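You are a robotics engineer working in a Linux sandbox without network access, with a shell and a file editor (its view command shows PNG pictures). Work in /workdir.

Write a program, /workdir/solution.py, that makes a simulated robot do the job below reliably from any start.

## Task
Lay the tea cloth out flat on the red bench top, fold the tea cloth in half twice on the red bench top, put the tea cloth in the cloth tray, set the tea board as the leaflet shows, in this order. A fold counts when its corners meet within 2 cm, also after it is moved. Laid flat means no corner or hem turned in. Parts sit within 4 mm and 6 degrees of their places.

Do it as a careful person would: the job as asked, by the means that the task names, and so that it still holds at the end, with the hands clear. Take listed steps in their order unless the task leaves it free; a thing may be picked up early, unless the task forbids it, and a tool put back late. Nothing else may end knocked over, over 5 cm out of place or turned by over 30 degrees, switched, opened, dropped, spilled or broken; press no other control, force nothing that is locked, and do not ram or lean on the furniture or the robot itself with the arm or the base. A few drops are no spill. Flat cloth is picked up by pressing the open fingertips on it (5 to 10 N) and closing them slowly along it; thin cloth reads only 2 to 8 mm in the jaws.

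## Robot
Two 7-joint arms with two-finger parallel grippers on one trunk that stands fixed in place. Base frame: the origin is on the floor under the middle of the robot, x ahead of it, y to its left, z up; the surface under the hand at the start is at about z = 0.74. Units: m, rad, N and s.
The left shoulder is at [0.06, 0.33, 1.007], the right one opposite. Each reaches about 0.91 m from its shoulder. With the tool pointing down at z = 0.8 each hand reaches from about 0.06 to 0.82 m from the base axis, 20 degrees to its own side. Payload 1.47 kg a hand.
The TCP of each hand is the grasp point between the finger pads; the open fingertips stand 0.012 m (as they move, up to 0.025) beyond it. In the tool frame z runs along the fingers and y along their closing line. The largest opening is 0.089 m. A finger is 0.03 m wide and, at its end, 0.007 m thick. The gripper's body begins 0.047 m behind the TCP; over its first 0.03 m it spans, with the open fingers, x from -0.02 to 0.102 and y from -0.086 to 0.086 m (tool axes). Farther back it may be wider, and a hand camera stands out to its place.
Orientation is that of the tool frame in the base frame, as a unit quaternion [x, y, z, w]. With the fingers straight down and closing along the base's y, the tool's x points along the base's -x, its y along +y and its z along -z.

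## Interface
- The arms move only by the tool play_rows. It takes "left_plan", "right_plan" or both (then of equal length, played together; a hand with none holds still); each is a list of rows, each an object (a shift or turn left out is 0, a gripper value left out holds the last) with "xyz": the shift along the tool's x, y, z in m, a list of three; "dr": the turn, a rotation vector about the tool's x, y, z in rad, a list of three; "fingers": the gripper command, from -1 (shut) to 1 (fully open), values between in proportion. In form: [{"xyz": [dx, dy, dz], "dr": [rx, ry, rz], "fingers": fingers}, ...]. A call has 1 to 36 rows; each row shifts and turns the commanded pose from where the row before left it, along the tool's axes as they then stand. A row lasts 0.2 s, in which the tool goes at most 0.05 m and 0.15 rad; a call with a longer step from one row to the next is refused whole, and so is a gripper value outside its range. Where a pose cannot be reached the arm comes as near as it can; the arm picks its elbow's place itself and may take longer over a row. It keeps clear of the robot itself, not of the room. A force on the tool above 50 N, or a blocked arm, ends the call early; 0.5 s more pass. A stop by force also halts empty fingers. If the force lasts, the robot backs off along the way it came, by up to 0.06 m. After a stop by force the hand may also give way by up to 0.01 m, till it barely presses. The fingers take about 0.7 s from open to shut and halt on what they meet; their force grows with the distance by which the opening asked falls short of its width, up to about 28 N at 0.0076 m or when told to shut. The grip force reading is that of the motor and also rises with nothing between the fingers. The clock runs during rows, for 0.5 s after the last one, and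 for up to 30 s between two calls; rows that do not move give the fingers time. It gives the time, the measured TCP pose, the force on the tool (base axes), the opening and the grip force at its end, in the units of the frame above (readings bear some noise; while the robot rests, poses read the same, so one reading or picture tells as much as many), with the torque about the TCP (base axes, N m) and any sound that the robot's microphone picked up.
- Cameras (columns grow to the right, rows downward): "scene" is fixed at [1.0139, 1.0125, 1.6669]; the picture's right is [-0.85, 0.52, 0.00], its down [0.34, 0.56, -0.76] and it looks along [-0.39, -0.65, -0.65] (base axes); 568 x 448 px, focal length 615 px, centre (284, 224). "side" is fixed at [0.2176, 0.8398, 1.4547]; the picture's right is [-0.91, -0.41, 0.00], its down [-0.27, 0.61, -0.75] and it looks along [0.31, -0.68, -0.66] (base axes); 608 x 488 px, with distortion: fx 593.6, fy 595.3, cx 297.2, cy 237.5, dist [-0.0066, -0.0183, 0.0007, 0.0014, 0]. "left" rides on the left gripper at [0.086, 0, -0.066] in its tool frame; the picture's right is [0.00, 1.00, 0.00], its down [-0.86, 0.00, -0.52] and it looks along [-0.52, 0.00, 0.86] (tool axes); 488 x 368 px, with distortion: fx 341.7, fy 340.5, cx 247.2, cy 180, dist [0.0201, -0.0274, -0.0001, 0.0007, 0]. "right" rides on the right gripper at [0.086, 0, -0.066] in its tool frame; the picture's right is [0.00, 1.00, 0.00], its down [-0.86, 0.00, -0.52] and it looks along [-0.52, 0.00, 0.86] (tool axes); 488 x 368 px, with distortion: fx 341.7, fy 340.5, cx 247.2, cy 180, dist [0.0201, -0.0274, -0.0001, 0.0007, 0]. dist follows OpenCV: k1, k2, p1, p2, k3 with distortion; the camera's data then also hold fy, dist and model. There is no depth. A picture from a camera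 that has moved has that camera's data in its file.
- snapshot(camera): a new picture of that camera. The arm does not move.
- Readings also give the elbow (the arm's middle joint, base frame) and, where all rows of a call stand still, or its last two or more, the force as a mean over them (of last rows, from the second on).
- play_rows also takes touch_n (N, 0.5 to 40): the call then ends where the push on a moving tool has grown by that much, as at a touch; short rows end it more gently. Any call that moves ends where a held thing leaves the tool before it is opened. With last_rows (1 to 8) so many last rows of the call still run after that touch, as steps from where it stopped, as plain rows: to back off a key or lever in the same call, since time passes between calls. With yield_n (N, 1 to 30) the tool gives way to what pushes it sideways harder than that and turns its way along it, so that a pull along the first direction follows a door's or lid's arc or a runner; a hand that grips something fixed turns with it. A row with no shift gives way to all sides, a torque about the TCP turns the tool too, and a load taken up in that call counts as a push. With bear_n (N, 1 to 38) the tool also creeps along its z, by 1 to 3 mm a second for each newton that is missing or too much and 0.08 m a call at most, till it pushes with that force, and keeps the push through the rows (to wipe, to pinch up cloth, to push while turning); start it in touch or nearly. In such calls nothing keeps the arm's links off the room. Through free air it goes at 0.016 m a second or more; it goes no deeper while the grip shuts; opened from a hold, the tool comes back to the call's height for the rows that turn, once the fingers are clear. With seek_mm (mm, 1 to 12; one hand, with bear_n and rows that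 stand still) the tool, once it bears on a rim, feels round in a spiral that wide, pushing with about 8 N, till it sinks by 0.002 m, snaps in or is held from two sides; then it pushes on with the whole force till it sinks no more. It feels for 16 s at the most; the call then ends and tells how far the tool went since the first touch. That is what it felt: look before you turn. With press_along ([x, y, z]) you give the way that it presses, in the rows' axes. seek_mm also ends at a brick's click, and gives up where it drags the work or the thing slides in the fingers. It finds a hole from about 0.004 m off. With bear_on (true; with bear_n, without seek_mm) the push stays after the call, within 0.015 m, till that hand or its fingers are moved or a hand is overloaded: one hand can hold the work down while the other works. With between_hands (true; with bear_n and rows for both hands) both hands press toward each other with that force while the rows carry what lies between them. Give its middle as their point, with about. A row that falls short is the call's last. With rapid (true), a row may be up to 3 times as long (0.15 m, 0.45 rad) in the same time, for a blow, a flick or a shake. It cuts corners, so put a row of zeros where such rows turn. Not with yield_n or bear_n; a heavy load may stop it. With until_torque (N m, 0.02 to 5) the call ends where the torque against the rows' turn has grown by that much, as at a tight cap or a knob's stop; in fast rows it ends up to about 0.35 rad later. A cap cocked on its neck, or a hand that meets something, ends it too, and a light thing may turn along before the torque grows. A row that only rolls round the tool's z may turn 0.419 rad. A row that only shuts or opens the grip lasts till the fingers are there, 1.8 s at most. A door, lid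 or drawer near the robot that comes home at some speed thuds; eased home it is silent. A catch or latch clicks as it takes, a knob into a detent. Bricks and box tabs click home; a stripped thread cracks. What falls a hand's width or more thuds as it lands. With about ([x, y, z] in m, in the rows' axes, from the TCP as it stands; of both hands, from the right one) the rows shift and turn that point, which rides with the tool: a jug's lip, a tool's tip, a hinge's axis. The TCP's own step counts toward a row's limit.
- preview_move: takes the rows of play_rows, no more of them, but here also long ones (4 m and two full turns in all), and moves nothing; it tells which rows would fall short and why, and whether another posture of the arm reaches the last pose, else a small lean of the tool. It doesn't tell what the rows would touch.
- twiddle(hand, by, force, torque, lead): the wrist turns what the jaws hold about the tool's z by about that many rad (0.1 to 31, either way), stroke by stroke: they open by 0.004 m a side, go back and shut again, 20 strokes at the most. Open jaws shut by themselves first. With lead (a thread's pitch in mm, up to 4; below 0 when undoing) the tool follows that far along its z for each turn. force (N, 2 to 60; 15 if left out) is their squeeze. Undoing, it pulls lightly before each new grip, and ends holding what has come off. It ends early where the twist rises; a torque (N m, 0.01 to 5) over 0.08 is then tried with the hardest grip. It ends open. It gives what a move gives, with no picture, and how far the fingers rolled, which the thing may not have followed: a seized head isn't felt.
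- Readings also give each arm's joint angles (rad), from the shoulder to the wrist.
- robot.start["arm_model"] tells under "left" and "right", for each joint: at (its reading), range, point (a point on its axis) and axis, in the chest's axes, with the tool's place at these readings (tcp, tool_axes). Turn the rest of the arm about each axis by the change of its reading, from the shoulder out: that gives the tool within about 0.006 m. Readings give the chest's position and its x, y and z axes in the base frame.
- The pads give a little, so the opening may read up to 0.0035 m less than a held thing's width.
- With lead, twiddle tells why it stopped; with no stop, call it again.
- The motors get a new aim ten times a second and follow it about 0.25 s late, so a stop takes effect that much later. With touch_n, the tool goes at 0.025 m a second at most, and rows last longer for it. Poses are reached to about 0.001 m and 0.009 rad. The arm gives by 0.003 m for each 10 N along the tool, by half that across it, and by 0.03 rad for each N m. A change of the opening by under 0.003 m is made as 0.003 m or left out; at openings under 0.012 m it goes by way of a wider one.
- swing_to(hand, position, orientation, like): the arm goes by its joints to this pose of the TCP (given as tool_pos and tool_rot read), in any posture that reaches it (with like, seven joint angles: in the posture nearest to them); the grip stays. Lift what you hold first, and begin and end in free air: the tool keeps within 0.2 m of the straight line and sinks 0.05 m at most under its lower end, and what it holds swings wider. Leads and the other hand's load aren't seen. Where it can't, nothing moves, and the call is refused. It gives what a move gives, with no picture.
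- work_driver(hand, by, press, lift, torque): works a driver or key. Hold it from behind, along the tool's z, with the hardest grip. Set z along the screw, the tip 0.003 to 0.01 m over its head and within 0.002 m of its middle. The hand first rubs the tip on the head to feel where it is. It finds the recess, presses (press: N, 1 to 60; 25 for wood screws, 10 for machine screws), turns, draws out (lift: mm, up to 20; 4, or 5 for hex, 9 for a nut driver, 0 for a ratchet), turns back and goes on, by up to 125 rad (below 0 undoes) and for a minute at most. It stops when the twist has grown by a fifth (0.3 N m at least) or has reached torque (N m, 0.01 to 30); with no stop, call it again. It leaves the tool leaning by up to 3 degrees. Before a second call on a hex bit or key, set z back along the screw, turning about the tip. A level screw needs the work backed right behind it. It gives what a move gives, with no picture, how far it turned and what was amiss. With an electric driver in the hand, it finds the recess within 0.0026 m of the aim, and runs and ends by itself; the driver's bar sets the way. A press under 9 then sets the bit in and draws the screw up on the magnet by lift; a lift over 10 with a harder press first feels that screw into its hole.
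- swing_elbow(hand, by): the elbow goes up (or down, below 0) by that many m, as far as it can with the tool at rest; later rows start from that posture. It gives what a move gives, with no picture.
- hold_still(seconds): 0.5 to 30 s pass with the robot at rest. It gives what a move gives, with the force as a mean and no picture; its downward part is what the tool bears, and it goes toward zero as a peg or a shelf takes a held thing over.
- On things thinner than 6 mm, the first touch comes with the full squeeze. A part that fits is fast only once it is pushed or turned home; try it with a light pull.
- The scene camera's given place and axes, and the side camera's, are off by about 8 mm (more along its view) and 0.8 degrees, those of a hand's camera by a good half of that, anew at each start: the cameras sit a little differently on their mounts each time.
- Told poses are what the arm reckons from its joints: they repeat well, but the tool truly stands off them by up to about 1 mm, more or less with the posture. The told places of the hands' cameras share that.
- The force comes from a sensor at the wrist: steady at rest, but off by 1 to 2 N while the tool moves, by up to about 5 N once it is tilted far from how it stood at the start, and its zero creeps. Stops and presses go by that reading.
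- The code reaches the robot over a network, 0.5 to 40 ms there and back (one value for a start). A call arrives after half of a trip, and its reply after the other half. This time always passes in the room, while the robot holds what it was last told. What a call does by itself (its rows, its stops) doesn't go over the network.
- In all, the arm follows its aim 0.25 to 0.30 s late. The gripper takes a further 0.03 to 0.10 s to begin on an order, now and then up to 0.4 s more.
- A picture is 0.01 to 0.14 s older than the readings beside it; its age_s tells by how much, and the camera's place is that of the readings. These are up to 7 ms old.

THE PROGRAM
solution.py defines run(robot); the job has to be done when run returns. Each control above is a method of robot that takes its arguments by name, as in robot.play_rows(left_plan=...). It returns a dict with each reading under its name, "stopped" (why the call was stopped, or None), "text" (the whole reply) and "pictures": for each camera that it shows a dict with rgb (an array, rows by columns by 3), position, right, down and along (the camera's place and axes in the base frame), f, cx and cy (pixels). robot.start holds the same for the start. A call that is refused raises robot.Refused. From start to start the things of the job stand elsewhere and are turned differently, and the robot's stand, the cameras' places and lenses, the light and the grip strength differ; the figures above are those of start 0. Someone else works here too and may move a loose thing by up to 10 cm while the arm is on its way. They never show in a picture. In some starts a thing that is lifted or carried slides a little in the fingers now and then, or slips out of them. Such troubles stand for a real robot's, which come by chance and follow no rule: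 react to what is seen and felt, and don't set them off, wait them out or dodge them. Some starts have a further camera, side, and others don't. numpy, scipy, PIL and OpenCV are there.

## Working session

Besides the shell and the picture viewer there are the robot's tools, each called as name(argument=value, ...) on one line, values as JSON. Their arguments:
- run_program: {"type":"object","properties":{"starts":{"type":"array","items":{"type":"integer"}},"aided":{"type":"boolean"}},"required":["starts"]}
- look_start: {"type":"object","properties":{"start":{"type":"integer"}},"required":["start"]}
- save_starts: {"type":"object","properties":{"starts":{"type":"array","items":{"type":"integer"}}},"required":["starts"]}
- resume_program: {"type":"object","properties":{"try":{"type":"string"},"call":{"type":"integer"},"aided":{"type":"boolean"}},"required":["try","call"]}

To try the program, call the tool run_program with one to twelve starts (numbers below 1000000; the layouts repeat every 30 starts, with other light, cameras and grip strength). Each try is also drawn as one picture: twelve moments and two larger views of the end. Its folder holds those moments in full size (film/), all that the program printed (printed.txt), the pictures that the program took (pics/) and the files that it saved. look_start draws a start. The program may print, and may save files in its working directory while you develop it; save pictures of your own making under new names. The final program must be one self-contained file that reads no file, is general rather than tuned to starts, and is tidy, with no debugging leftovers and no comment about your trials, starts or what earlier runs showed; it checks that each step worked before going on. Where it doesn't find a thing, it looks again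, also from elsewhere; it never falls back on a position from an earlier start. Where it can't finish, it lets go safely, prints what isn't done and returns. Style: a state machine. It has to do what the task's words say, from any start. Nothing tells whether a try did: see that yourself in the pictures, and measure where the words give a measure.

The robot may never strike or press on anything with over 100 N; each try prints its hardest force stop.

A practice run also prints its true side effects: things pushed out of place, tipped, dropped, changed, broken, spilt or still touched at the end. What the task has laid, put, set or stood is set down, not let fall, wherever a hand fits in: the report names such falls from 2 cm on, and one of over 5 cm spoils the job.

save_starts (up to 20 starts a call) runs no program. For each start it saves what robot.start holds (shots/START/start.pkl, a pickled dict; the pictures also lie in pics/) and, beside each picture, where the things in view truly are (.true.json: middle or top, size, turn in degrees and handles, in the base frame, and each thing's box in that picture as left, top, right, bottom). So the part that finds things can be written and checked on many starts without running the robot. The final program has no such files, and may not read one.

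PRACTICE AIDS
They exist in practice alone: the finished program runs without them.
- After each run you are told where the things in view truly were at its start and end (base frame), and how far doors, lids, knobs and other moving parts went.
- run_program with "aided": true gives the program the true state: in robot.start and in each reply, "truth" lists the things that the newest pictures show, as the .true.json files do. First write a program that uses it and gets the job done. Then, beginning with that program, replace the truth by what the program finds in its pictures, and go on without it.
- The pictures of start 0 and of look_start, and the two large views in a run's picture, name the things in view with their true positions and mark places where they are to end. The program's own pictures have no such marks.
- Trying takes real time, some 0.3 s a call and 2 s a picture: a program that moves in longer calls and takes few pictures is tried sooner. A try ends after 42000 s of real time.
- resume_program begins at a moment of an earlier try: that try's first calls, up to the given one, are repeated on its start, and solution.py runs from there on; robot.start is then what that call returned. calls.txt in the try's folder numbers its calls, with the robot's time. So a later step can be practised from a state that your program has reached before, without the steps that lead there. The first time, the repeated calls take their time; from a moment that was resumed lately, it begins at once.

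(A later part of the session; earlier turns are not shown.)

View /workdir/view/692b.png

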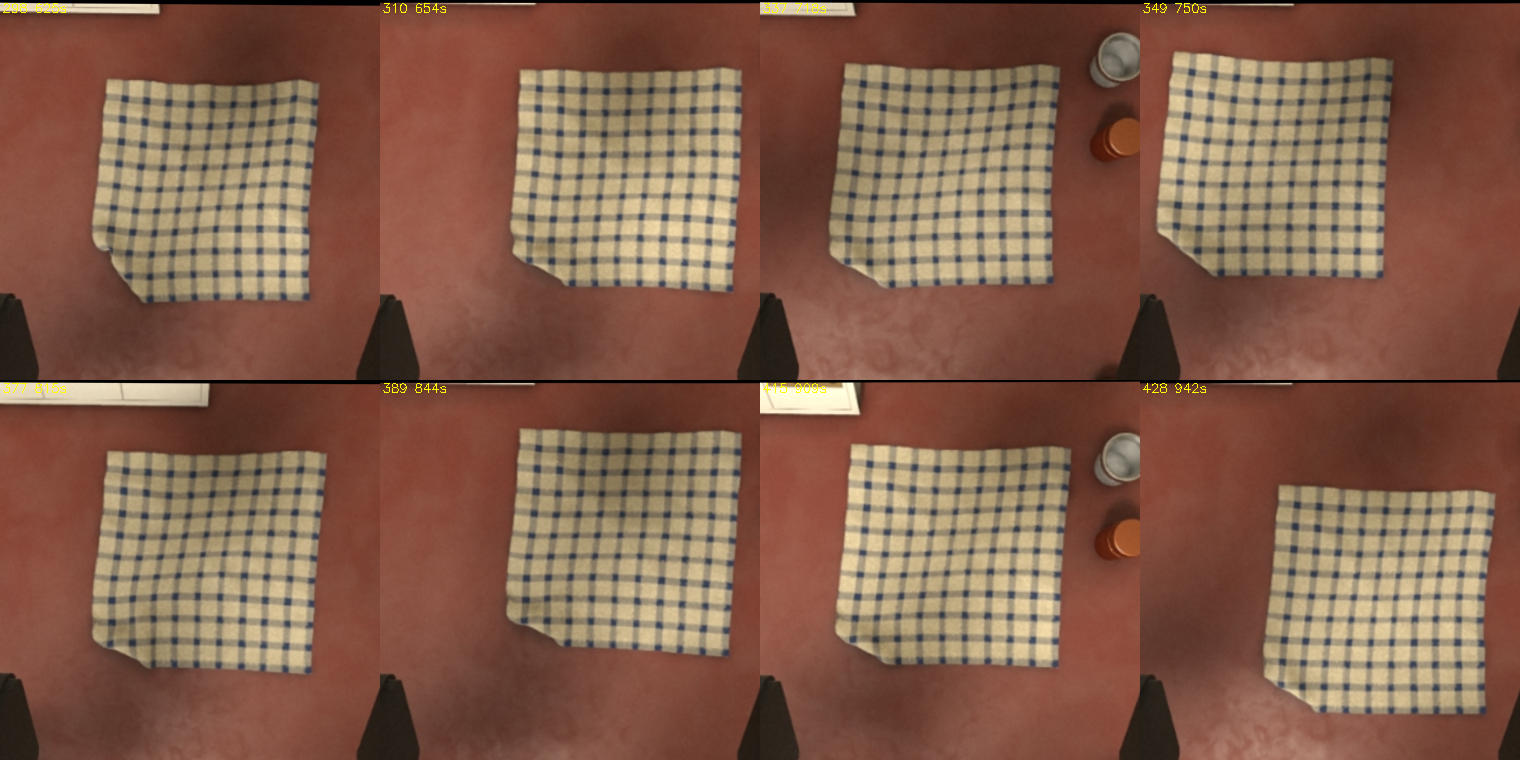

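View /workdir/view/693.png

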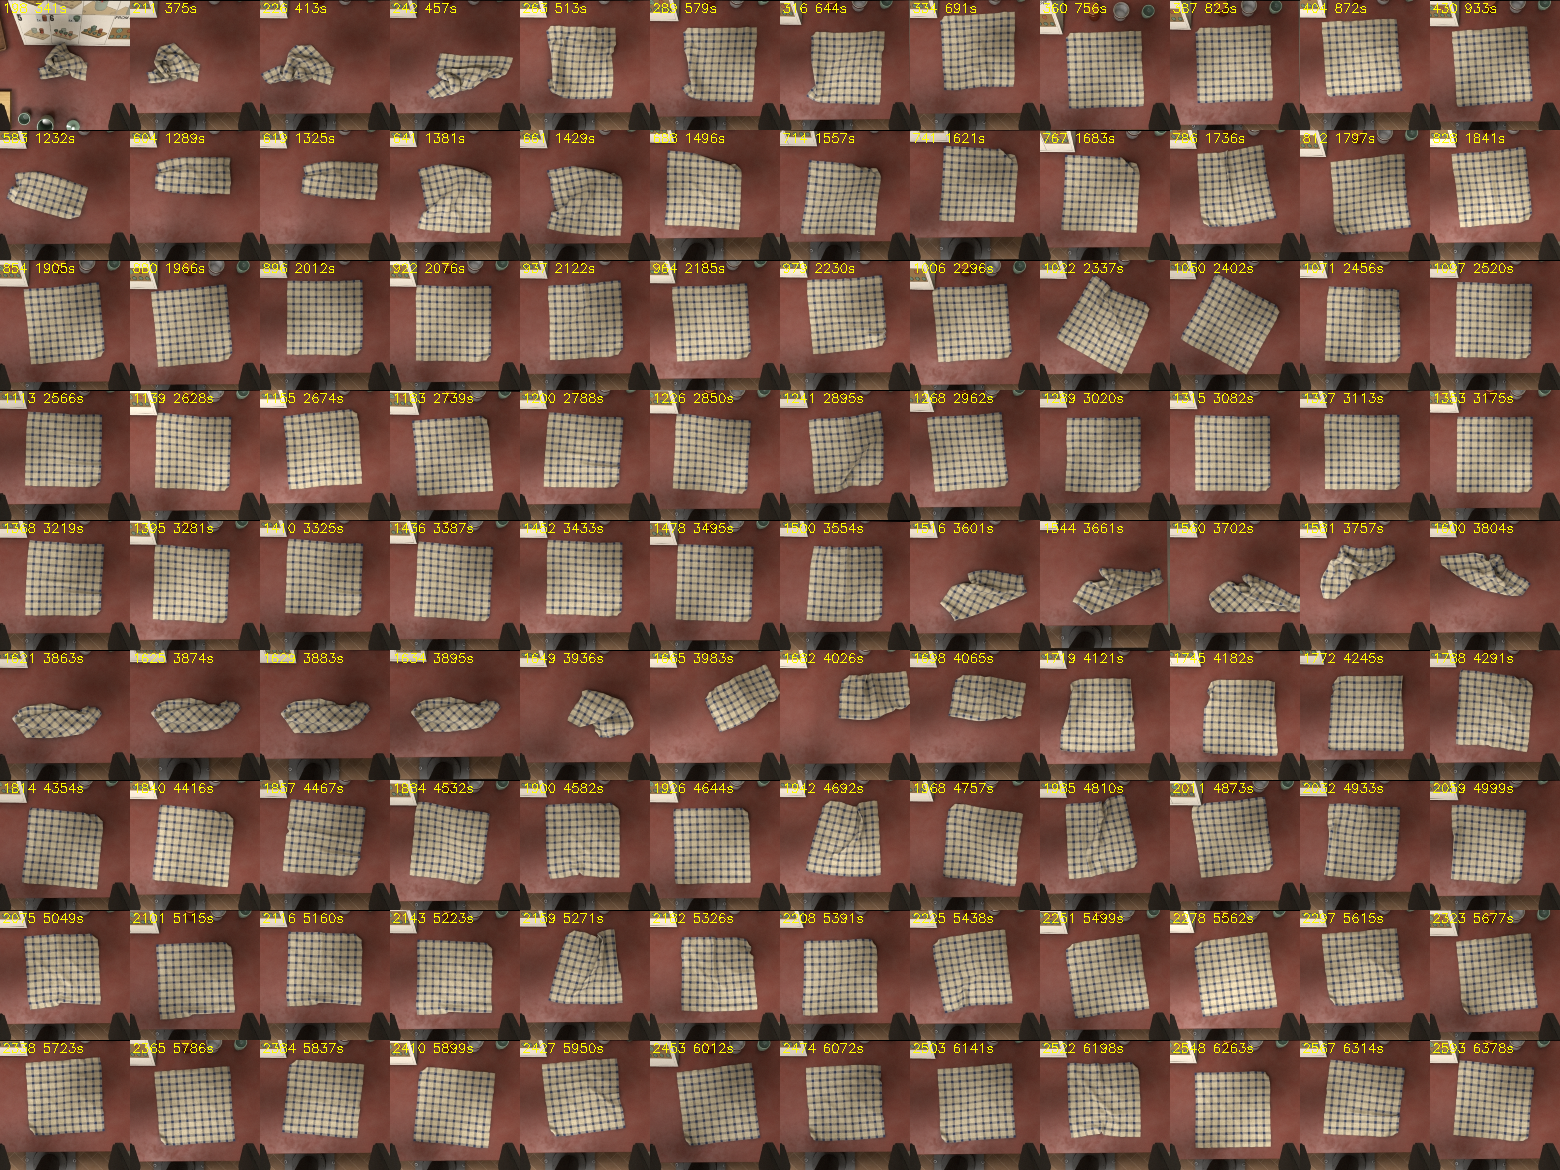

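```bash
cd /workdir; grep -H "zone .*near" runs/*/printed.txt | sed 's/runs\///; s/\/printed.txt:/ /' | awk '{split($1,a,"start"); print a[2]%30, $0}' | sort -n | awk '{k=$1} c[k]++<2' | cut -c1-140; sed -n 205,428p dev/m_bench.py
```

```text
        raise Trouble("the board's edges are not where they were expected")
    return Box(state[6:8], state[8], BOARD_SIZE), mount + state[:6] * spread


def recess_darkness(view, board):
    """How much darker the picture is within the recesses than around them."""
    rings = board.place(RECESSES[:, None, None, :2] + (RECESSES[:, 2, None] + [-0.003, 0.004])[..., None, None] * FAN)
    light = lookup(view.tints()[..., 2], view.project(np.concatenate([rings, np.full(rings.shape[:-1] + (1,), BENCH_Z + BOARD_TOP)], -1)))
    return np.median(light[:, 1] - light[:, 0], axis=1)


class Bench:
    """What is known of the bench top and the things on it."""

    def __init__(self, arms):
        self.arms = arms
        self.board = self.tray = self.leaflet = self.zone = self.heap = None
        self.loose, self.seated = [], {}
        self.surveys = 0

    def survey(self):
        """Looks over the whole bench with both hands' cameras; if parts are missing, once more from other places."""
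        arms, views = self.arms, []
        for _ in range(2):
            aside = np.array([(0, 0), (0.05, 0.07), (-0.02, 0.12)][self.surveys % 3])
            self.surveys += 1
            for ys, xs in (((0.32, -0.3), (0.36, 0.53, 0.7)), ((0.64, 0.02), (0.7, 0.53, 0.36))):
                for x in xs:
                    arms.move({hand: view_pose(above(aside + [x, y], 0), 0.5, PI, hand=hand) for hand, y in zip(HANDS, ys)}, width=OPEN)
                    views += [arms.view(hand) for hand in HANDS]
            if self.outline(views)[1][0] < -0.58:
                for x in (0.38, 0.66):
                    arms.move({"right": view_pose(above([x, -0.56], 0), 0.5, PI, hand="right")})
                    views.append(arms.view("right"))
            self.read(views)
            arms.rest["right"] = pose_at("right", [0.49, max(self.ends[0] - 0.04, -0.55), 1.08], PI)
            arms.park(HANDS)
            dbg(log, "survey", len(self.loose), len(self.seated))
            if len(self.loose) + len(self.seated) >= len(SEATS):
                return

    def outline(self, views):
        """The bench's near edge, and its ends."""
        bare = largest(ndimage.binary_opening(colour_maps(views)[1] > 0.6, iterations=2))
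        rows, columns = np.flatnonzero(bare.sum(1) > 60), np.flatnonzero(bare.sum(0) > 25)
        if not len(rows) or not len(columns):
            raise Trouble("the bench is not in view")
        return MAP.low[0] + MAP.cell * rows[0], MAP.low[1] + MAP.cell * columns[[0, -1]]

    def read(self, views):
        cells = MAP.points()
        seen, bare, board, tray = colour_maps(views)
        self.near, self.ends = self.outline(views)
        self.top = (cells[..., 0] >= self.near) & (cells[..., 1] >= self.ends[0]) & (cells[..., 1] <= self.ends[1])
        taken = self.top & (bare < 0.6)
        found = find_box(board * self.top, BOARD_SIZE, 0.25), find_box(tray * self.top, TRAY_SIZE, 0.25) or self.tray
        if None in found:
            raise Trouble("the board or the tray is not in view")
        self.take_board(found[0])
        self.tray = found[1]
        taken &= (self.board.distance(cells) > 0.012) & (self.tray.distance(cells) > 0.012)
        self.leaflet = find_box(taken * np.where(seen > 0, 1.0, 0.5), LEAFLET_SIZE, 0.35) or Box(np.array([2.0, 0]), 0, LEAFLET_SIZE)
        taken &= self.leaflet.distance(cells) > 0.012
        self.loose = []
        for part in sorted((part for view in views for part in find_parts(view)), key=lambda part: part.doubt):
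            if (part.doubt < 7 and self.near - 0.02 < part.at[0] < 0.87
                    and self.leaflet.distance(part.at) > 0 and self.board.distance(part.at) > 0
                    and all(norm(part.at - other.at) > 0.035 for other in self.loose)
                    and sum(other.kind is part.kind for other in self.loose) < part.kind.count):
                self.loose.append(part)
                taken &= norm(cells - part.at) > part.kind.radius + 0.008
        self.clutter = ndimage.binary_opening(taken & (seen > 0), iterations=2)
        self.heap = largest(self.clutter & (cells[..., 0] < 0.86))
        self.patches = list(self.odd_patches(views))

    def odd_patches(self, views):
        """The kinds of which a part is missing while their colour shows away from all known things, and where."""
        cells, known = MAP.points(), [part for part in self.loose if part.doubt < DOUBTFUL] + list(self.seated.values())
        free = self.top & (cells[..., 0] < 0.86) & (self.leaflet.distance(cells) > 0.012) & (self.tray.distance(cells) > -0.01)
        if self.heap.sum() * MAP.cell ** 2 > 0.009:
            free &= ~ndimage.binary_dilation(self.heap, iterations=3)
        for part in known:
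            free &= norm(cells - part.at) > part.kind.radius + 0.012
        for kind in (POT, STRAINER, CADDY, CUP):
            if sum(part.kind is kind for part in known) < kind.count:
                votes, seen = np.sum([view.plan(MAP, BENCH_Z + 0.03, coloured(view, kind).astype(np.float32)) for view in views], axis=0)
                patch = largest(free & (votes > 0.6 * seen))
                if patch.sum() * MAP.cell ** 2 > 0.0005:
                    yield kind, cells[patch].mean(0)

    def heap_middle(self):
        """The middle of the largest thing that is none of those known, or None."""
        return MAP.points()[self.heap].mean(0) if self.heap.sum() * MAP.cell ** 2 > 0.004 else None

    def covered(self):
        """The parts on whose rims the heap lies."""
        cells = MAP.points()[self.heap]
        return [part for part in self.loose if part.shown < 0.82 and (norm(cells - part.at) < part.kind.radius + 0.02).sum() > 10]

    def open_cells(self, grid, parts=True):
        """The cells of the bench top on which nothing known stands."""
        cells = grid.points()
        free = self.inset(cells) > 0.004
        for box in (self.board, self.tray, self.leaflet):
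            free &= box.distance(cells) > 0.008
        for part in self.loose if parts else ():
            free &= norm(cells - part.at) > part.kind.radius + 0.012
        return free

    def choose_zone(self):
        """Picks the work place for the cloth, and the place of its first fold."""
        cells, free = MAP.points(), self.open_cells(MAP, False)
        costs = 8 * np.maximum(0.2 - MAP.cell * ndimage.distance_transform_cdt(free, "chessboard"), 0)
        costs += 3 * np.maximum(0.24 - self.leaflet.distance(cells), 0) + norm((cells - [0.48, 0]) * [0.6, 1])
        costs += 3 * np.maximum(cells[..., 1] - 0.08, 0) + 12 * np.maximum(self.ends[0] + 0.275 - cells[..., 1], 0)
        for hand in HANDS:
            costs += 4 * np.maximum(reach(hand, cells + [0.15, SIDE[hand] * 0.06]) - 0.71, 0)
        for part in self.loose:
            costs += 0.03 * (abs(cells - part.at).max(-1) < 0.25)
        self.zone = cells[np.unravel_index(np.argmin(costs), costs.shape)]
        ahead = ~free & (abs(cells[..., 1] - self.zone[1]) < 0.16) & (cells[..., 0] > self.zone[0])
        self.far = cells[ahead][:, 0].min(initial=1.0)
        self.fold = np.array([max(self.near + 0.16, min(self.far - 0.2, 0.47)), self.zone[1]])
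        self.track = self.tow_track(self.fold + [-0.129, 0.074], 0, 1)

    def off_zone(self, points):
        """How far points are from where the cloth and the hands need room till it is folded."""
        heap = self.zone if self.heap_middle() is None else self.heap_middle()
        boxes = (Box(self.zone - [0.05, 0], 0, np.array([0.59, 0.53])), Box(self.fold - [0.035, 0.25], 0, np.array([0.24, 0.2])),
                 Box((heap + self.zone) / 2, angle_of(heap - self.zone), np.array([norm(heap - self.zone), 0.28])))
        return np.min([box.distance(points) for box in boxes], axis=0)

    def hindrance(self, points, folded, margin=0.0):
        """How much parts at these points are in the way: greatly if of the next step, a little if of another one."""
        now, later = (self.off_zone(points), self.off_track(points))[::-1 if folded else 1]
        return np.where(now < margin, 2 + 30 * (margin - now), later < margin)

    def off_track(self, points):
        """How far parts at these points are from the way of the folded cloth to the tray."""
        places, yaws = self.track
        middles = np.vstack([places + far * np.c_[np.cos(yaws), np.sin(yaws)] for far in (0.04, 0.11)])
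        return spatial.KDTree(middles[self.tray.distance(middles) > -0.02]).query(points)[0] - 0.135

    def tow_track(self, tail, yaw, heed):
        """A smooth way along which the folded cloth can be drawn into the tray: places of its trailing edge, and headings.
        The more heed it takes of the parts, the further it goes round them."""
        share = np.linspace(0, 1, 36)[:, None]
        weights = np.hstack([(1 - share) ** 3, 3 * share * (1 - share) ** 2, 3 * share ** 2 * (1 - share), share ** 3])
        outline = np.array([(x, y) for x in (0, 0.05, 0.1, 0.15) for y in (-0.075, 0, 0.075)])
        options = []
        for side, askew, first, last in product(range(4), (-0.12, 0, 0.12), *[(0.04, 0.07, 0.1, 0.14, 0.2, 0.28, 0.38)] * 2):
            inward = heading(self.tray.yaw + side * PI / 2 + askew)
            end = self.tray.centre - (0.063 - 0.05 * abs(askew)) * inward
            places = weights @ np.array([tail, tail + first * heading(yaw), end - last * inward, end])
            steps = places[2:] - places[:-2]
            yaws = np.unwrap(np.r_[yaw, np.arctan2(steps[:, 1], steps[:, 0]), angle_of(inward)])
            ways = np.c_[np.cos(yaws), np.sin(yaws)]
            cloth = places[:, None] + outline[:, :1] * ways[:, None] + outline[:, 1:] * ways[:, None, ::-1] * [-1, 1]
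            lengths, bends = norm(np.diff(places, axis=0)), abs(np.diff(yaws))
            options.append((lengths.sum() + 0.1 * bends.sum() + 2 * np.maximum(bends - lengths / 0.11, 0).sum() + 1.5 * abs(askew)
                            + 0.5 * (yaws[np.argmax(self.tray.distance(cloth).min(1) < 0)] - yaws[-1] + askew) ** 2
                            + 30 * max(0.012 - self.board.distance(cloth).min(), 0) + 80 * max(0.03 - self.leaflet.distance(cloth).min(), 0)
                            + 30 * max(-self.inset(cloth).min() - 0.01, 0) + heed * sum(max(0.055 - norm(cloth - part.at).min(), 0) for part in self.loose)
                            + 8 * max(abs(reach("left", places + 0.11 * ways) - 0.5).max() - 0.22, 0), places, yaws))
        return min(options, key=lambda option: option[0])[1:]

    def find_tray(self):
        self.arms.move({"left": view_pose(above(self.tray.centre - [0.03, 0], 0), 0.45, PI, hand="left")}, width=OPEN)
        tray = find_box(colour_maps([self.arms.view("left")])[3] * self.top, TRAY_SIZE, 0.25)
        if tray is None:
            raise Trouble("the tray is not where it was")
        self.tray = tray

    def surroundings(self, points, skip=()):
        """The level distance from points to each thing on the bench, and the things' heights."""
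        parts = [part for part in self.loose + list(self.seated.values()) if part not in skip]
        discs = [[*part.at, part.kind.radius, part.base + part.kind.rim + 0.008 * (part.kind is LID)] for part in parts]
        discs += [[*part.at, LID.width / 2, part.base + LID.height] for part in parts if part.kind is LID]
        discs += [[*cell, 0.014, 0.06 if cell[0] < 0.85 else 0.15] for cell in MAP.points()[::4, ::4][self.clutter[::4, ::4]]]
        discs = np.array(discs + [[2, 0, 0, 0]])
        points = np.asarray(points)[..., :2]
        boxes = [(self.board, BOARD_TOP), (self.tray, TRAY_TOP)] + [
            (self.leaflet._replace(size=LEAFLET_SIZE * [1, 1 - low]), LEAFLET_TOP * (low + 0.25)) for low in (0, 0.25, 0.5, 0.75)]
        distances = np.concatenate([norm(points[..., None, :] - discs[:, :2]) - discs[:, 2],
                                    np.stack([box.distance(points) for box, _ in boxes], -1)], -1)
        return distances, np.r_[discs[:, 3], [height for _, height in boxes]]

    def gaps(self, poses, width, skip=()):
        """The room that a hand has at each pose."""
        shape = hand_shape(width)
        centres = placed(poses, shape)
        distances, heights = self.surroundings(centres, skip)
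        return (np.hypot(np.maximum(distances, 0), np.maximum(centres[..., 2:] - BENCH_Z - heights, 0)).min(-1) - shape[:, 3]).min(-1)

    def inset(self, points):
        """How far points are within the edges of the bench top."""
        return np.minimum(points[..., 0] - self.near, np.minimum(points[..., 1] - self.ends[0], self.ends[1] - points[..., 1]))

    def take_board(self, box):
        """Keeps a newly seen place of the board, the same way round as before."""
        flip = self.board is not None and np.cos(box.yaw - self.board.yaw) < 0
        self.board = box._replace(yaw=wrap(box.yaw + PI * flip))
        for seat, part in self.seated.items():
            part.at = self.place_of(seat)

    def place_of(self, seat):
        return self.board.place(RECESSES[seat.recess, :2])

    def board_pose(self, height, turn=0.0, tilt=0.28):
        """A pose with the left camera over the board, so that it sees none of its sides."""
        yaw = easy_yaw("left", self.board.centre) + turn
        pose = np.r_[0, 0, 0, yaw, -tilt * heading(yaw)]
        pose[:3] = above(self.board.centre - 0.05 * heading(yaw), BOARD_TOP + height) - rotation(pose) @ CAMERA_AT
        return pose

    def calibrate(self):
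        """Finds how the left camera sits on its mount, and which way round the board lies."""
        arms, views = self.arms, []
        for height, turn, tilt in ((0.4, 0, 0.3), (0.4, 1.5, 0.4), (0.22, 1.5, 0.2), (0.22, 0, 0.2), (0.22, -1.5, 0.2), (0.4, -1.5, 0.4)):
            arms.move({"left": self.board_pose(height, turn, tilt)}, width=OPEN)
            views.append(arms.view("left"))
        arms.park(["left"])
        board, arms.mounts["left"] = fit_board(views, self.board, np.zeros(6), True)
        self.board = max((board, board._replace(yaw=wrap(board.yaw + PI))), key=lambda box: recess_darkness(views[0], box).sum())
```

View /workdir/runs/156_start692/film/04_1271s.png

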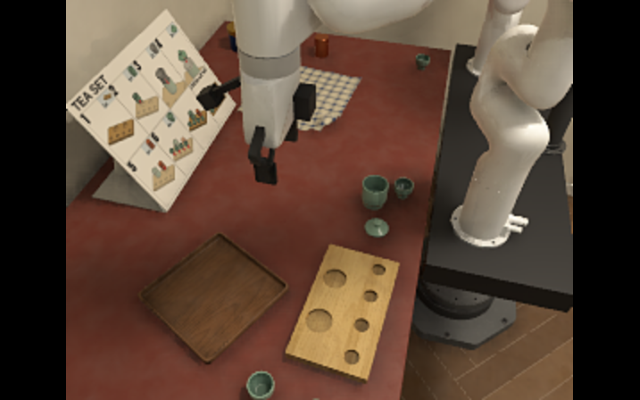

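```bash
cd /workdir; cat dev/ld.py; grep -l "zone" runs/1[0-4]*/printed.txt | head -3; grep -h -m1 "zone" runs/13[23]*/printed.txt | head -3; ls runs/132_start405 | head -12; ls runs/*/state*.pkl 2>/dev/null | wc -l; cat dev/x_dbg.py | head -120; cat dev/e58.py
```

```text
"""loads a saved state into a Job without a robot"""
import sys,pickle,os,glob; sys.path.insert(0,'/workdir')
import numpy as np,cv2
start=pickle.load(open('/workdir/shots/0/start.pkl','rb'))
sys.path.insert(0,"/workdir/dev"); import soldev as S
class R:
    class Refused(Exception): pass
    start=start
def states(run): return sorted(glob.glob('/workdir/runs/%s/state*.pkl'%run),key=lambda f: float(f.split('state')[-1][:-4]))
def load(f):
    j=S.Job(R()); state,n,j.arms.mounts,j.arms.rest,B,keep=pickle.load(open(f,'rb'))
    j.bench.__dict__.update({k:S.full_state(v) for k,v in B.items()}); j.__dict__.update(keep); j.bench.seated=j.bench.seated or {}
    return j,state
def draw(b,extra=None,k=2):
    C=S.MAP.points(); im=np.zeros(S.MAP.shape+(3,),np.uint8); im[b.top]=(60,60,120)
    im[b.top&(b.hindrance(C,False)>0)]=(90,90,170)
    if extra is not None: im[extra]=(60,140,60)
    im[b.clutter]=(200,200,200)
    for box,c in((b.board,(0,200,230)),(b.tray,(30,80,130)),(b.leaflet,(255,255,255))): im[box.distance(C)<0]=c
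    for p in b.loose: im[S.norm(C-p.at)<p.kind.radius]=(200,200,0) if b.hindrance(p.at,False)==0 else (0,0,255)
    return cv2.resize(im[::-1,::-1][:,:360],None,fx=k,fy=k,interpolation=cv2.INTER_NEAREST)
def sight(run,k,j=None,level=.002):
    d,low,t=pickle.load(open('/workdir/runs/%s/sight%02d.pkl'%(run,k),'rb')); v=S.View.__new__(S.View); v.__dict__.update(d); G=S.Grid(low,low+.6,.0015)
    s=S.Sight(v,G,j.bench.open_cells(G) if j else np.ones(G.shape,bool),level); s.t=t[0] if t else None; s.v=v; s.G=G; return s
calls.txt
film
film.png
log.txt
o01.png
o02.png
o03.png
o04.png
o05.png
o06.png
o07.png
o08.png
7421
NAME = {'tasting cup': 'cup', 'brewing pot': 'pot', 'tea strainer': 'strainer', 'pot lid': 'lid', 'leaf caddy': 'caddy'}
def dbg(f, *args): return f(*args)
def save_o(im):
    save_o.n += 1; cv2.imwrite('o%02d.png' % save_o.n, im)
save_o.n = 0
def cl(a):
    t = truth(a.shot, 'tea cloth')
    if t: log('   cloth', np.array(t[0]['own_corners']).tolist(), 'open', t[0]['lies_open'], 'top', t[0]['top_z'])
    return np.array(t[0]['own_corners']) if t else None
def st(a, tag, hs=HANDS):
    l = a.last
    log('  ', tag, *[f"| {h[0]} {a.tip(h)} w{l[h+'_width']}" for h in hs], (l['stopped'] or '')[:20])
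def scene(a):
    a.shot = a.robot.snapshot(camera='scene'); return cl(a)
def true_part(a, kind, at):
    T = [t for t in a.shot.get('truth', []) if NAME.get(t['name']) == kind.name]
    return min(T, key=lambda t: norm(np.array(t['centre'][:2]) - at)) if T else None
def part_error(a, part, tag, fresh=False):
    if fresh: save_o(a.view('left' if a.pose('left')[2] < 1 else 'right').rgb[..., ::-1])
    t = true_part(a, part.kind, part.at)
    if not fresh and (not t or norm(part.at - t['centre'][:2]) < 0.002): return
    log(' ', part.kind.name, part.at, tag, t and (np.round(1000 * (part.at - t['centre'][:2]), 1), t['tilt'], t['foot_top_z']), 't', a.last['time'])
def held_error(a, part, at):
    v = a.view('left'); t = true_part(a, part.kind, at); save_o(v.rgb[..., ::-1])
    pickle.dump((v.__dict__, part.kind.name, at, a.pose('left'), a.shot.get('truth')), open('held%02d.pkl' % save_o.n, 'wb'))
    log('   held', t and (np.round(1000 * (t['centre'][:2] - at), 1), t['tilt'], t['foot_top_z']), 'q', np.round(a.last['left_joint angles'], 1))
def show_sight(self, v, s, G):
    a = self.arms; t = truth(a.shot, 'tea cloth'); C = np.array(t[0]['own_corners']) if t else None
    pickle.dump((v.__dict__, G.low, t), open('sight%02d.pkl' % (save_o.n + 1), 'wb'))
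    im = v.plan(G, BENCH_Z + 0.002)[0][::-1, ::-1, ::-1].copy()
    def px(p): return tuple(np.round(np.array(G.shape) - 1 - (p[:2] - G.low) / G.cell).astype(int)[::-1].tolist())
    for k in s.corners:
        for e, l in k.hems: cv2.line(im, px(k.at), px(k.at + e * l), (0, 255, 0) if k.skew < 0.22 else (255, 128, 0), 1)
    if C is not None:
        for k, q in enumerate(C): cv2.circle(im, px(q), 4, (0, 255, 255), 1); cv2.putText(im, str(k), px(q + 0.005), 0, 0.5, (0, 255, 255), 1)
        t = truth(a.shot, 'tea cloth')[0]
        cv2.putText(im, 'open %.2f top %.3f A %.2f' % (t['lies_open'], t['top_z'], s.area / .295 ** 2), (5, 390), 0, 0.6, (0, 255, 255), 1)
    mm = lambda x: np.round(1000 * np.asarray(x)).astype(int)
    save_o(im); log('  o%d' % save_o.n, 'sides', mm(s.sides), 'area %.3f' % (s.area / .295 ** 2), 'cuts', mm(s.cuts), 'dent', mm(s.dent()), 'true', C is not None and (t['lies_open'], mm(norm(C - np.roll(C, 1, 0))), mm(norm(C[:2] - C[2:]))))
    if C is not None and norm(C - C[0]).max() < 0.08: spread(a, '     ')
def pick_pairs(self, sight, pairs, skip):
    t = truth(self.arms.shot, 'tea cloth') if hasattr(self.arms, 'shot') else None
    if not t: return pairs
    C = np.array(t[0]['own_corners'])[:, :2]
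    log('pairs', skip, [['%d/%d' % (np.argmin(norm(C - c)), 1000 * norm(C - c).min()) for c in p] for p in pairs])
    return pairs
def stow_depth(d): return d
def fold_path(path, length): return path
def variant():
    f = '/workdir/dev/variant.txt'; n = int(open(f).read())
    if 'runs' in os.getcwd(): open(f, 'w').write(str(n + 1))
    log('variant', n); return n
def spread(a, tag=''):
    t = truth(a.shot, 'tea cloth')
    if not t: return log(tag, 'not seen')
    C = np.array(t[0]['own_corners']); D = C[:, None] - C[None]
    log(tag, 'max2d %.0f max3d %.0f' % (1000 * norm(D[..., :2]).max(), 1000 * norm(D).max()), np.round(1000 * (C - [*C.mean(0)[:2], .74])).astype(int).tolist(), 'top', t[0]['top_z'])
def side_shot(a, h, tag=''):
    v = a.view(h); spread(a, tag); save_o(cv2.resize(v.rgb[:300, 60:428, ::-1], (400, 326)))
def top_shot(a, h, p, tag='', d=0.3):
    a.move({h: view_pose(above(p, 0), d, PI, hand=h)}, width=OPEN); v = a.view(h); spread(a, tag)
    G = Grid(np.asarray(p) - 0.13, np.asarray(p) + 0.13, 0.0008); im = v.plan(G, BENCH_Z + 0.005)[0][::-1, ::-1, ::-1].copy()
    for t in truth(a.shot, 'tea cloth'):
        for k, q in enumerate(np.array(t['own_corners'])):
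            q = v.ground(v.project(q), BENCH_Z + 0.005); px = tuple(np.round(np.array(G.shape) - 1 - (q[:2] - G.low) / G.cell).astype(int)[::-1].tolist())
            cv2.circle(im, px, 2, (0, 255, 255), -1); cv2.putText(im, str(k), (px[0] + 3, px[1] - 3), 0, 0.4, (0, 255, 255), 1)
    save_o(im); return v
def scene_spread(a, tag):
    a.shot = a.robot.snapshot(camera='scene'); spread(a, tag)
def trouble_log(job, e):
    a = job.arms; log('TROUBLE', e, a.pose('left')[:3], a.pose('right')[:3], 'call', a.robot.n)
    if not isinstance(e, Trouble):
        import traceback; log(traceback.format_exc()[-700:])
def save_board(P, v):
    pickle.dump((v.__dict__, tuple(P.bench.board), P.arms.shot.get('truth')), open('board%02d.pkl' % len(P.bench.seated), 'wb'))
class Counted:
    """Counts the calls, so that the log names resume points."""
    def __init__(self, robot): self.robot, self.start, self.Refused, self.n = robot, robot.start, robot.Refused, 0
    def __getattr__(self, name):
        def call(**k):
            self.n += 1
            r = getattr(self.robot, name)(**k)
            if 'right_elbow' in r and r['right_elbow'][1] < -0.47: log('ELBOW', self.n, np.array(r['right_elbow']), np.array(r['right_joint angles'][:3]), np.array(r['right_tool_pos']))
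            return r
        return call
def flat_state(x):
    if isinstance(x, Part): return ('Part', x.kind.name, x.at, x.base)
    if isinstance(x, Box): return ('Box',) + tuple(x)
    if isinstance(x, list): return [flat_state(y) for y in x]
    if isinstance(x, dict): return {SEATS.index(k): flat_state(y) for k, y in x.items()}
    return x
def full_state(x):
    if isinstance(x, list): return [full_state(y) for y in x]
    if isinstance(x, dict): return {SEATS[k]: full_state(y) for k, y in x.items()}
    if isinstance(x, tuple) and not isinstance(x[0], str): return x
    if isinstance(x, tuple) and x[0] == 'Part': return Part([k for k in KINDS if k.name == x[1]][0], *x[2:])
    if isinstance(x, tuple) and x[0] == 'Box': return Box(*x[1:])
    return x
def enter(job, state):
    import time
    a = job.arms; log('>', state, 'call', a.robot.n, 't', a.last['time'], 'wall', int(time.time() - enter.t0))
    keep = {k: v for k, v in job.__dict__.items() if isinstance(v, (str, int, float, np.ndarray, dict))}
    pickle.dump((state, a.robot.n, a.mounts, a.rest, {k: flat_state(v) for k, v in job.bench.__dict__.items() if k not in ('arms', 'patches')}, keep), open('state%.1f.pkl' % a.last['time'], 'wb'))
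    if job.done >= globals().get('STOP_DONE', 9) or state in STOP_AT or a.last['time'] - enter.__dict__.setdefault('s0', a.last['time']) > CAP: raise SystemExit
import time, glob
enter.t0 = time.time(); log('clock', time.strftime('%H:%M:%S'))
def restore(job, state):
    t = job.arms.last['time']
    if t < 1: return state
    F = sorted(glob.glob('/workdir/runs/*_start%d/state*.pkl' % START), key=lambda f: (round(abs(float(f.split('state')[-1][:-4]) - t), 1), f))
    state, job.arms.robot.n, job.arms.mounts, job.arms.rest, B, keep = pickle.load(open(F[0], 'rb')); log('restored', F[0], t)
    job.bench.__dict__.update({k: full_state(v) for k, v in B.items()}); job.__dict__.update(keep); job.tries = Counter(take_up=1); job.lately = Counter(); job.bench.seated = job.bench.seated or {}; job.bench.__dict__.setdefault('track', job.bench.tow_track(job.bench.fold + [-0.129, 0.074], 0, 1))
    global STOP_AT; STOP_AT = RESUMED_STOP; globals().get('on_resume', id)(job)
    return RESUME.get(state, state)
def run(robot):
    try: Job(Counted(robot)).work()
    except SystemExit: pass
    except Exception:
        import traceback; log(traceback.format_exc()[-900:])
def stow_profile(to_go, h, l): return h, l
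STOP_AT, RESUME, CAP, CORNER_SHOTS, RESUMED_STOP = ('set_board',), {}, 800, False, ()
_wake, _fit = Job.wake, fit_posture
def fit_posture(views, kind, at):
    pickle.dump(([v.__dict__ for v in views], kind.name, at), open('fallen%02d.pkl' % (save_o.n + 1), 'wb'))
    return _fit(views, kind, at)
def wake(self):
    _wake(self)
    P, a, b = self.parts, self.arms, self.bench; rng = np.random.default_rng(START)
    kind = (CADDY, CUP, CADDY, CUP, POT, STRAINER)[START % 6]
    part = min((p for p in b.loose if p.kind is kind), key=lambda p: reach('left', p.at))
    seat = next(s for s in SEATS if s.kind is kind)
    for _ in range(2): P.bring_near(part, seat)
    if START % 12 in (2, 3, 9):
        at, base = b.board.centre + [0.02, 0], BOARD_TOP
    else:
        places, costs = P.free_places(lambda q: norm(q - part.at) + 5 * abs(reach('left', q) - 0.5) + 5 * np.maximum(0.18 - b.inset(q), 0), [part]); at, base = places[np.argmin(costs)], 0
    lean, end = P.take('left', part, at, base, 0.02)
    with P.holding_on('left', kind):
        P.carry('left', part, lean, end, base)
        a.shift(['left'], [0, 0, 0.1])
        up = np.r_[above(at, base + kind.height / 2), 0, 0]
        poses = [axis_pose(kind, up, easy_yaw('left', at) + s * t, min(lean + 1.05, 1.15)) for s in rng.permutation([1, -1]) for t in rng.permutation([0.9, 1.3, 1.6])]
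        pose = poses[np.argmax(np.minimum(b.gaps(poses, 0.07, [part]), 0.03))]
        a.move({'left': [pose + [0, 0, 0.1, 0, 0, 0], pose + [0, 0, 0.02, 0, 0, 0]]}, step=0.02)
        P.lower('left', pose)
        a.grip(['left'], OPEN)
    a.shift(['left'], [0, 0, 0.1]); P.retire('left')
    self.done = 3
    return 'survey'
Job.wake = wake
```

```bash
cd /workdir; cat dev/m_geo.py; sed -n 1,30p dev/m_bench.py; sed -n 55,85p dev/m_parts.py
```

```text
PI = np.pi
HANDS = ("left", "right")
OTHER = {"left": "right", "right": "left"}
SIDE = {"left": 1.0, "right": -1.0}
SHOULDER = {"left": np.array([0.06, 0.33, 1.007]), "right": np.array([0.06, -0.33, 1.007])}
BENCH_Z = 0.74
OPEN = 0.089
UPPER_ARM, FOREARM = 0.298, 0.351
CAMERA_AT = np.array([0.086, 0.0, -0.066])
CAMERA_AXES = np.array([[0, 1, 0], [-0.855, 0, -0.518], [-0.518, 0, 0.855]]).T
CAMERA_TILT = 0.545
HAND_BALLS = np.array([  # x, y, z in the tool frame and radius
    [0, 0, 0.005, 0.022], [0, 0.03, -0.055, 0.04], [0, -0.03, -0.055, 0.04], [0, 0, -0.11, 0.058],
    [-0.03, 0, -0.11, 0.035], [0.088, 0, -0.072, 0.03], [0, 0, -0.18, 0.05], [0, 0, -0.25, 0.06]])


class Trouble(Exception):
    """A step did not come out as it should."""


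def wrap(angle):
    return (angle + PI) % (2 * PI) - PI


def norm(v):
    return np.linalg.norm(v, axis=-1)


def unit(v):
    return np.asarray(v, float) / max(norm(v), 1e-12)


def heading(angle):
    return np.array([np.cos(angle), np.sin(angle)])


def angle_of(v):
    return float(np.arctan2(v[1], v[0]))


def across(v):
    return np.array([-v[1], v[0]])


def turned(v, angle):
    return np.asarray(v, float) @ np.array([heading(angle), across(heading(angle))])


def above(xy, height):
    return np.array([xy[0], xy[1], BENCH_Z + height])


def tip_length(width):
    """How far the fingertips stand beyond the TCP at an opening."""
    return np.sqrt(0.055 ** 2 - (width / 2 - 0.009) ** 2) - 0.030


def finger_command(width):
    return float(np.clip(2 * width / OPEN - 1, -1, 1))


# A pose is [x, y, z, yaw, lean x, lean y]. The hand's camera looks along the yaw, the
# jaws close across it, and the lean is the way in which the fingers tip from straight down.

def rotation(pose):
    lean = Rot.from_rotvec([pose[5], -pose[4], 0]).as_matrix()
    return lean @ Rot.from_euler("z", pose[3]).as_matrix() @ np.diag([-1.0, 1.0, -1.0])


def attitude(R):
    """The yaw and the lean of a tool that is turned so."""
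    lean = unit(R[:2, 2]) * np.arctan2(norm(R[:2, 2]), -R[2, 2])
    return angle_of(-(Rot.from_rotvec([lean[1], -lean[0], 0]).as_matrix().T @ R)[:, 0]), lean


def easy_yaw(hand, point):
    """The yaw at which the last joint stands in the middle of its range."""
    return angle_of(point[:2] - SHOULDER[hand][:2]) + PI


def twist(hand, point, yaw):
    return wrap(yaw - easy_yaw(hand, point))


def flange_of(hand, pose):
    """Where the last joint is, seen from the shoulder."""
    return pose[:3] - 0.2467 * rotation(pose)[:, 2] - SHOULDER[hand]


def wrist_distance(hand, pose):
    z, flange = rotation(pose)[:, 2], flange_of(hand, pose)
    return norm(flange - 0.076 * unit(flange - z * (flange @ z)))


def reach(hand, xy):
    return norm(np.asarray(xy)[..., :2] - SHOULDER[hand][:2])


def pose_at(hand, point, yaw, lean=(0, 0), beyond=0.0):
    """The pose with the spot `beyond` the TCP at a point, leaning outward if the reach needs it."""
    point = np.asarray(point, float)
    outward = unit(point[:2] - SHOULDER[hand][:2])
    for extra in np.arange(0, 0.9, 0.01):
        pose = np.r_[point, yaw, np.add(lean, extra * outward)]
        pose[:3] -= beyond * rotation(pose)[:, 2]
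        if wrist_distance(hand, pose) < 0.636:
            break
    return pose


def view_pose(target, distance, yaw, tilt=CAMERA_TILT, hand=None):
    """The pose that aims a hand's camera at a target. The full tilt looks straight down; with
    the hand named, it looks as much aslant as keeps the wrist in reach and away from the shoulder."""
    outward = unit(target[:2] - SHOULDER[hand][:2]) if hand else 0
    for extra in sorted(np.arange(-0.6, 0.9, 0.02), key=abs):
        pose = np.r_[0, 0, 0, yaw, extra * outward - tilt * heading(yaw)]
        pose[:3] = target - rotation(pose) @ (CAMERA_AT + distance * CAMERA_AXES[:, 2])
        if not hand or wrist_distance(hand, pose) < 0.63 and norm(flange_of(hand, pose)[:2]) > 0.28:
            break
    return pose


def hand_shape(width):
    """Balls that cover the hand at an opening: x, y, z in the tool frame and radius."""
    finger = [(x, y, z, radius) for x in (-0.01, 0, 0.01)
              for y, z, radius in ((0.0035, tip_length(width) - 0.004, 0.005), (0.005, 0.003, 0.006), (0.009, -0.018, 0.009))]
    finger += [(0, 0.018, -0.042, 0.017), (0, 0.02, -0.065, 0.022)]
    return np.array([(x, side * (width / 2 + y), z, radius) for x, y, z, radius in finger for side in (-1, 1)]
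                    + [(0, 0, -0.085, 0.038), (0.05, 0, -0.073, 0.025), (0.085, 0, -0.073, 0.026), (0, 0, -0.13, 0.06), (0, 0, -0.2, 0.06)])


def placed(poses, shape):
    return np.array([pose[:3] + shape[:, :3] @ rotation(pose).T for pose in poses])


def arm_balls(hand, pose, elbow=None):
    """The centres and radii of balls that cover an arm. An elbow that isn't given points upward."""
    R, shoulder = rotation(pose), SHOULDER[hand]
    centres = pose[:3] + HAND_BALLS[:, :3] @ R.T
    inward = unit(shoulder - centres[-1])
    wrist = centres[-1] + 0.076 * unit(inward - R[:, 2] * (inward @ R[:, 2]))
    if elbow is None:
        way, length = unit(wrist - shoulder), norm(wrist - shoulder)
        along = np.clip((UPPER_ARM ** 2 - FOREARM ** 2 + length ** 2) / (2 * length), -UPPER_ARM, UPPER_ARM)
        elbow = shoulder + along * way + np.sqrt(UPPER_ARM ** 2 - along ** 2) * unit([0, 0, 1] - way * way[2])
    links = np.vstack([np.linspace(wrist, elbow, 7), np.linspace(elbow, shoulder, 5)[1:]])
    return np.vstack([centres, links]), np.r_[HAND_BALLS[:, 3], np.full(len(links), 0.062)]


def arm_gap(poses):
    """The room between the two arms."""
    (a, ra), (b, rb) = (arm_balls(hand, poses[hand]) for hand in HANDS)
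    return (norm(a[:, None] - b[None]) - ra[:, None] - rb[None]).min()
# A kind of part: the radius and height of its rim, its full height, the radius of its foot and the height
# at which it has its full girth, the width at which it is gripped and the fingertips' height there, and its
# looks (size, green, blue, hollowness) with their leeway.
Kind = namedtuple("Kind", "name count radius rim height foot waist width grip looks leeway")
POT = Kind("pot", 1, 0.029, 0.062, 0.062, 0.023, 0.02, 0.058, 0.035, (1.02, 0.69, 0.0, 0.65), (0.03, 0.05, 0.05, 0.25))
STRAINER = Kind("strainer", 1, 0.029, 0.045, 0.045, 0.023, 0.034, 0.058, 0.037, (1.015, 0.49, 0.11, 0.13), (0.03, 0.04, 0.05, 0.15))
LID = Kind("lid", 1, 0.0255, 0.009, 0.03, 0.0255, 0.0, 0.017, 0.019, (1.02, 0.65, 0.02, -0.09), (0.03, 0.04, 0.05, 0.08))
CADDY = Kind("caddy", 1, 0.022, 0.064, 0.064, 0.021, 0.047, 0.044, 0.036, (0.98, 0.0, -0.3, -0.1), (0.03, 0.12, 0.1, 0.1))
CUP = Kind("cup", 4, 0.022, 0.038, 0.038, 0.012, 0.021, 0.044, 0.018, (1.035, 0.7, 0.0, 0.45), (0.03, 0.05, 0.05, 0.18))
KINDS = (POT, STRAINER, LID, CADDY, CUP)
DOUBTFUL = 5  # a sighting with more doubt may be of a part that lies on its side

BOARD_SIZE, BOARD_TOP = np.array([0.252, 0.148]), 0.022
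TRAY_SIZE, TRAY_TOP = np.array([0.21, 0.21]), 0.022
LEAFLET_SIZE, LEAFLET_TOP = np.array([0.42, 0.193]), 0.27
RECESSES = np.array([  # x and y on the board, and radius
    [-0.048, 0.038, 0.0247], [0.048, 0.038, 0.0228],
    [-0.096, -0.038, 0.0137], [-0.032, -0.038, 0.0137], [0.032, -0.038, 0.0137], [0.096, -0.038, 0.0137]])
MAP = Grid([0.1, -0.9], [1.0, 1.1], 0.005)
FAN = np.array([heading(angle) for angle in np.arange(0, 2 * PI, PI / 16)])


class Part:
    """A part, its place, the level on which it stands, how doubtful its sighting was, and how much of its rim showed."""

    def __init__(self, kind, at, base=0.0, doubt=0.0, shown=1.0):
        self.kind, self.at, self.base, self.doubt, self.shown = kind, at, base, doubt, shown


class Box(namedtuple("Box", "centre yaw size")):
                (first, start), (second, end) = (self.holding(hand, part, *place, lean, room)
                                                 for place, room in (((part.at, part.base), 0.02), ((at, base), play)))
                best = min(best, (first + second + 2 * abs(lean), lean, start, end), key=lambda option: option[0])
        return best

    def route(self, hand, end, shape, margin, floor, skip=(), lean=None):
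        """The lowest short way to a pose that clears all things. With a lean, it keeps a part upright."""
        start = self.arms.pose(hand)
        ends = np.array([start, end])
        ends[:, 3] = [twist(hand, pose, pose[3]) for pose in ends]
        middle, length = ends[:, :2].mean(0), norm(ends[1, :2] - ends[0, :2])
        side = across(unit(ends[1, :2] - ends[0, :2]))
        share = np.linspace(0, 1, 4 + int(length / 0.015))[:, None]
        best = (np.inf, None)
        for bow in sorted(np.arange(-0.3, 0.31, 0.03), key=abs):
            for skew in (1, 0.5, 2):
                poses = ends[0] + share * (ends[1] - ends[0])
                poses[:, :2] += bow * side * np.sin(PI * share ** skew)
                cost = norm(np.diff(poses[:, :2], axis=0)).sum()
                if cost >= best[0] or abs(bow) > length:
                    continue
                poses[:, 3] += [easy_yaw(hand, pose) for pose in poses]
                if lean is not None:
                    poses[:, 4:] = [-lean * heading(yaw) for yaw in poses[:, 3]]
                    poses[:, 2] = floor
                centres = placed(poses, shape)
                distances, heights = self.bench.surroundings(centres, skip)
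                room = shape[:, 3:] + margin * (heights < 0.125)
                over = (shape[:, 3:] + max(margin, 0.01)) * np.sqrt(np.maximum(1 - (distances.clip(0) / room) ** 2, 0))
                lifts = np.where(distances < room, BENCH_Z + heights + over - centres[..., 2:], 0)
                lifts = ndimage.maximum_filter1d(lifts.max((1, 2)).clip(0), 3)
```

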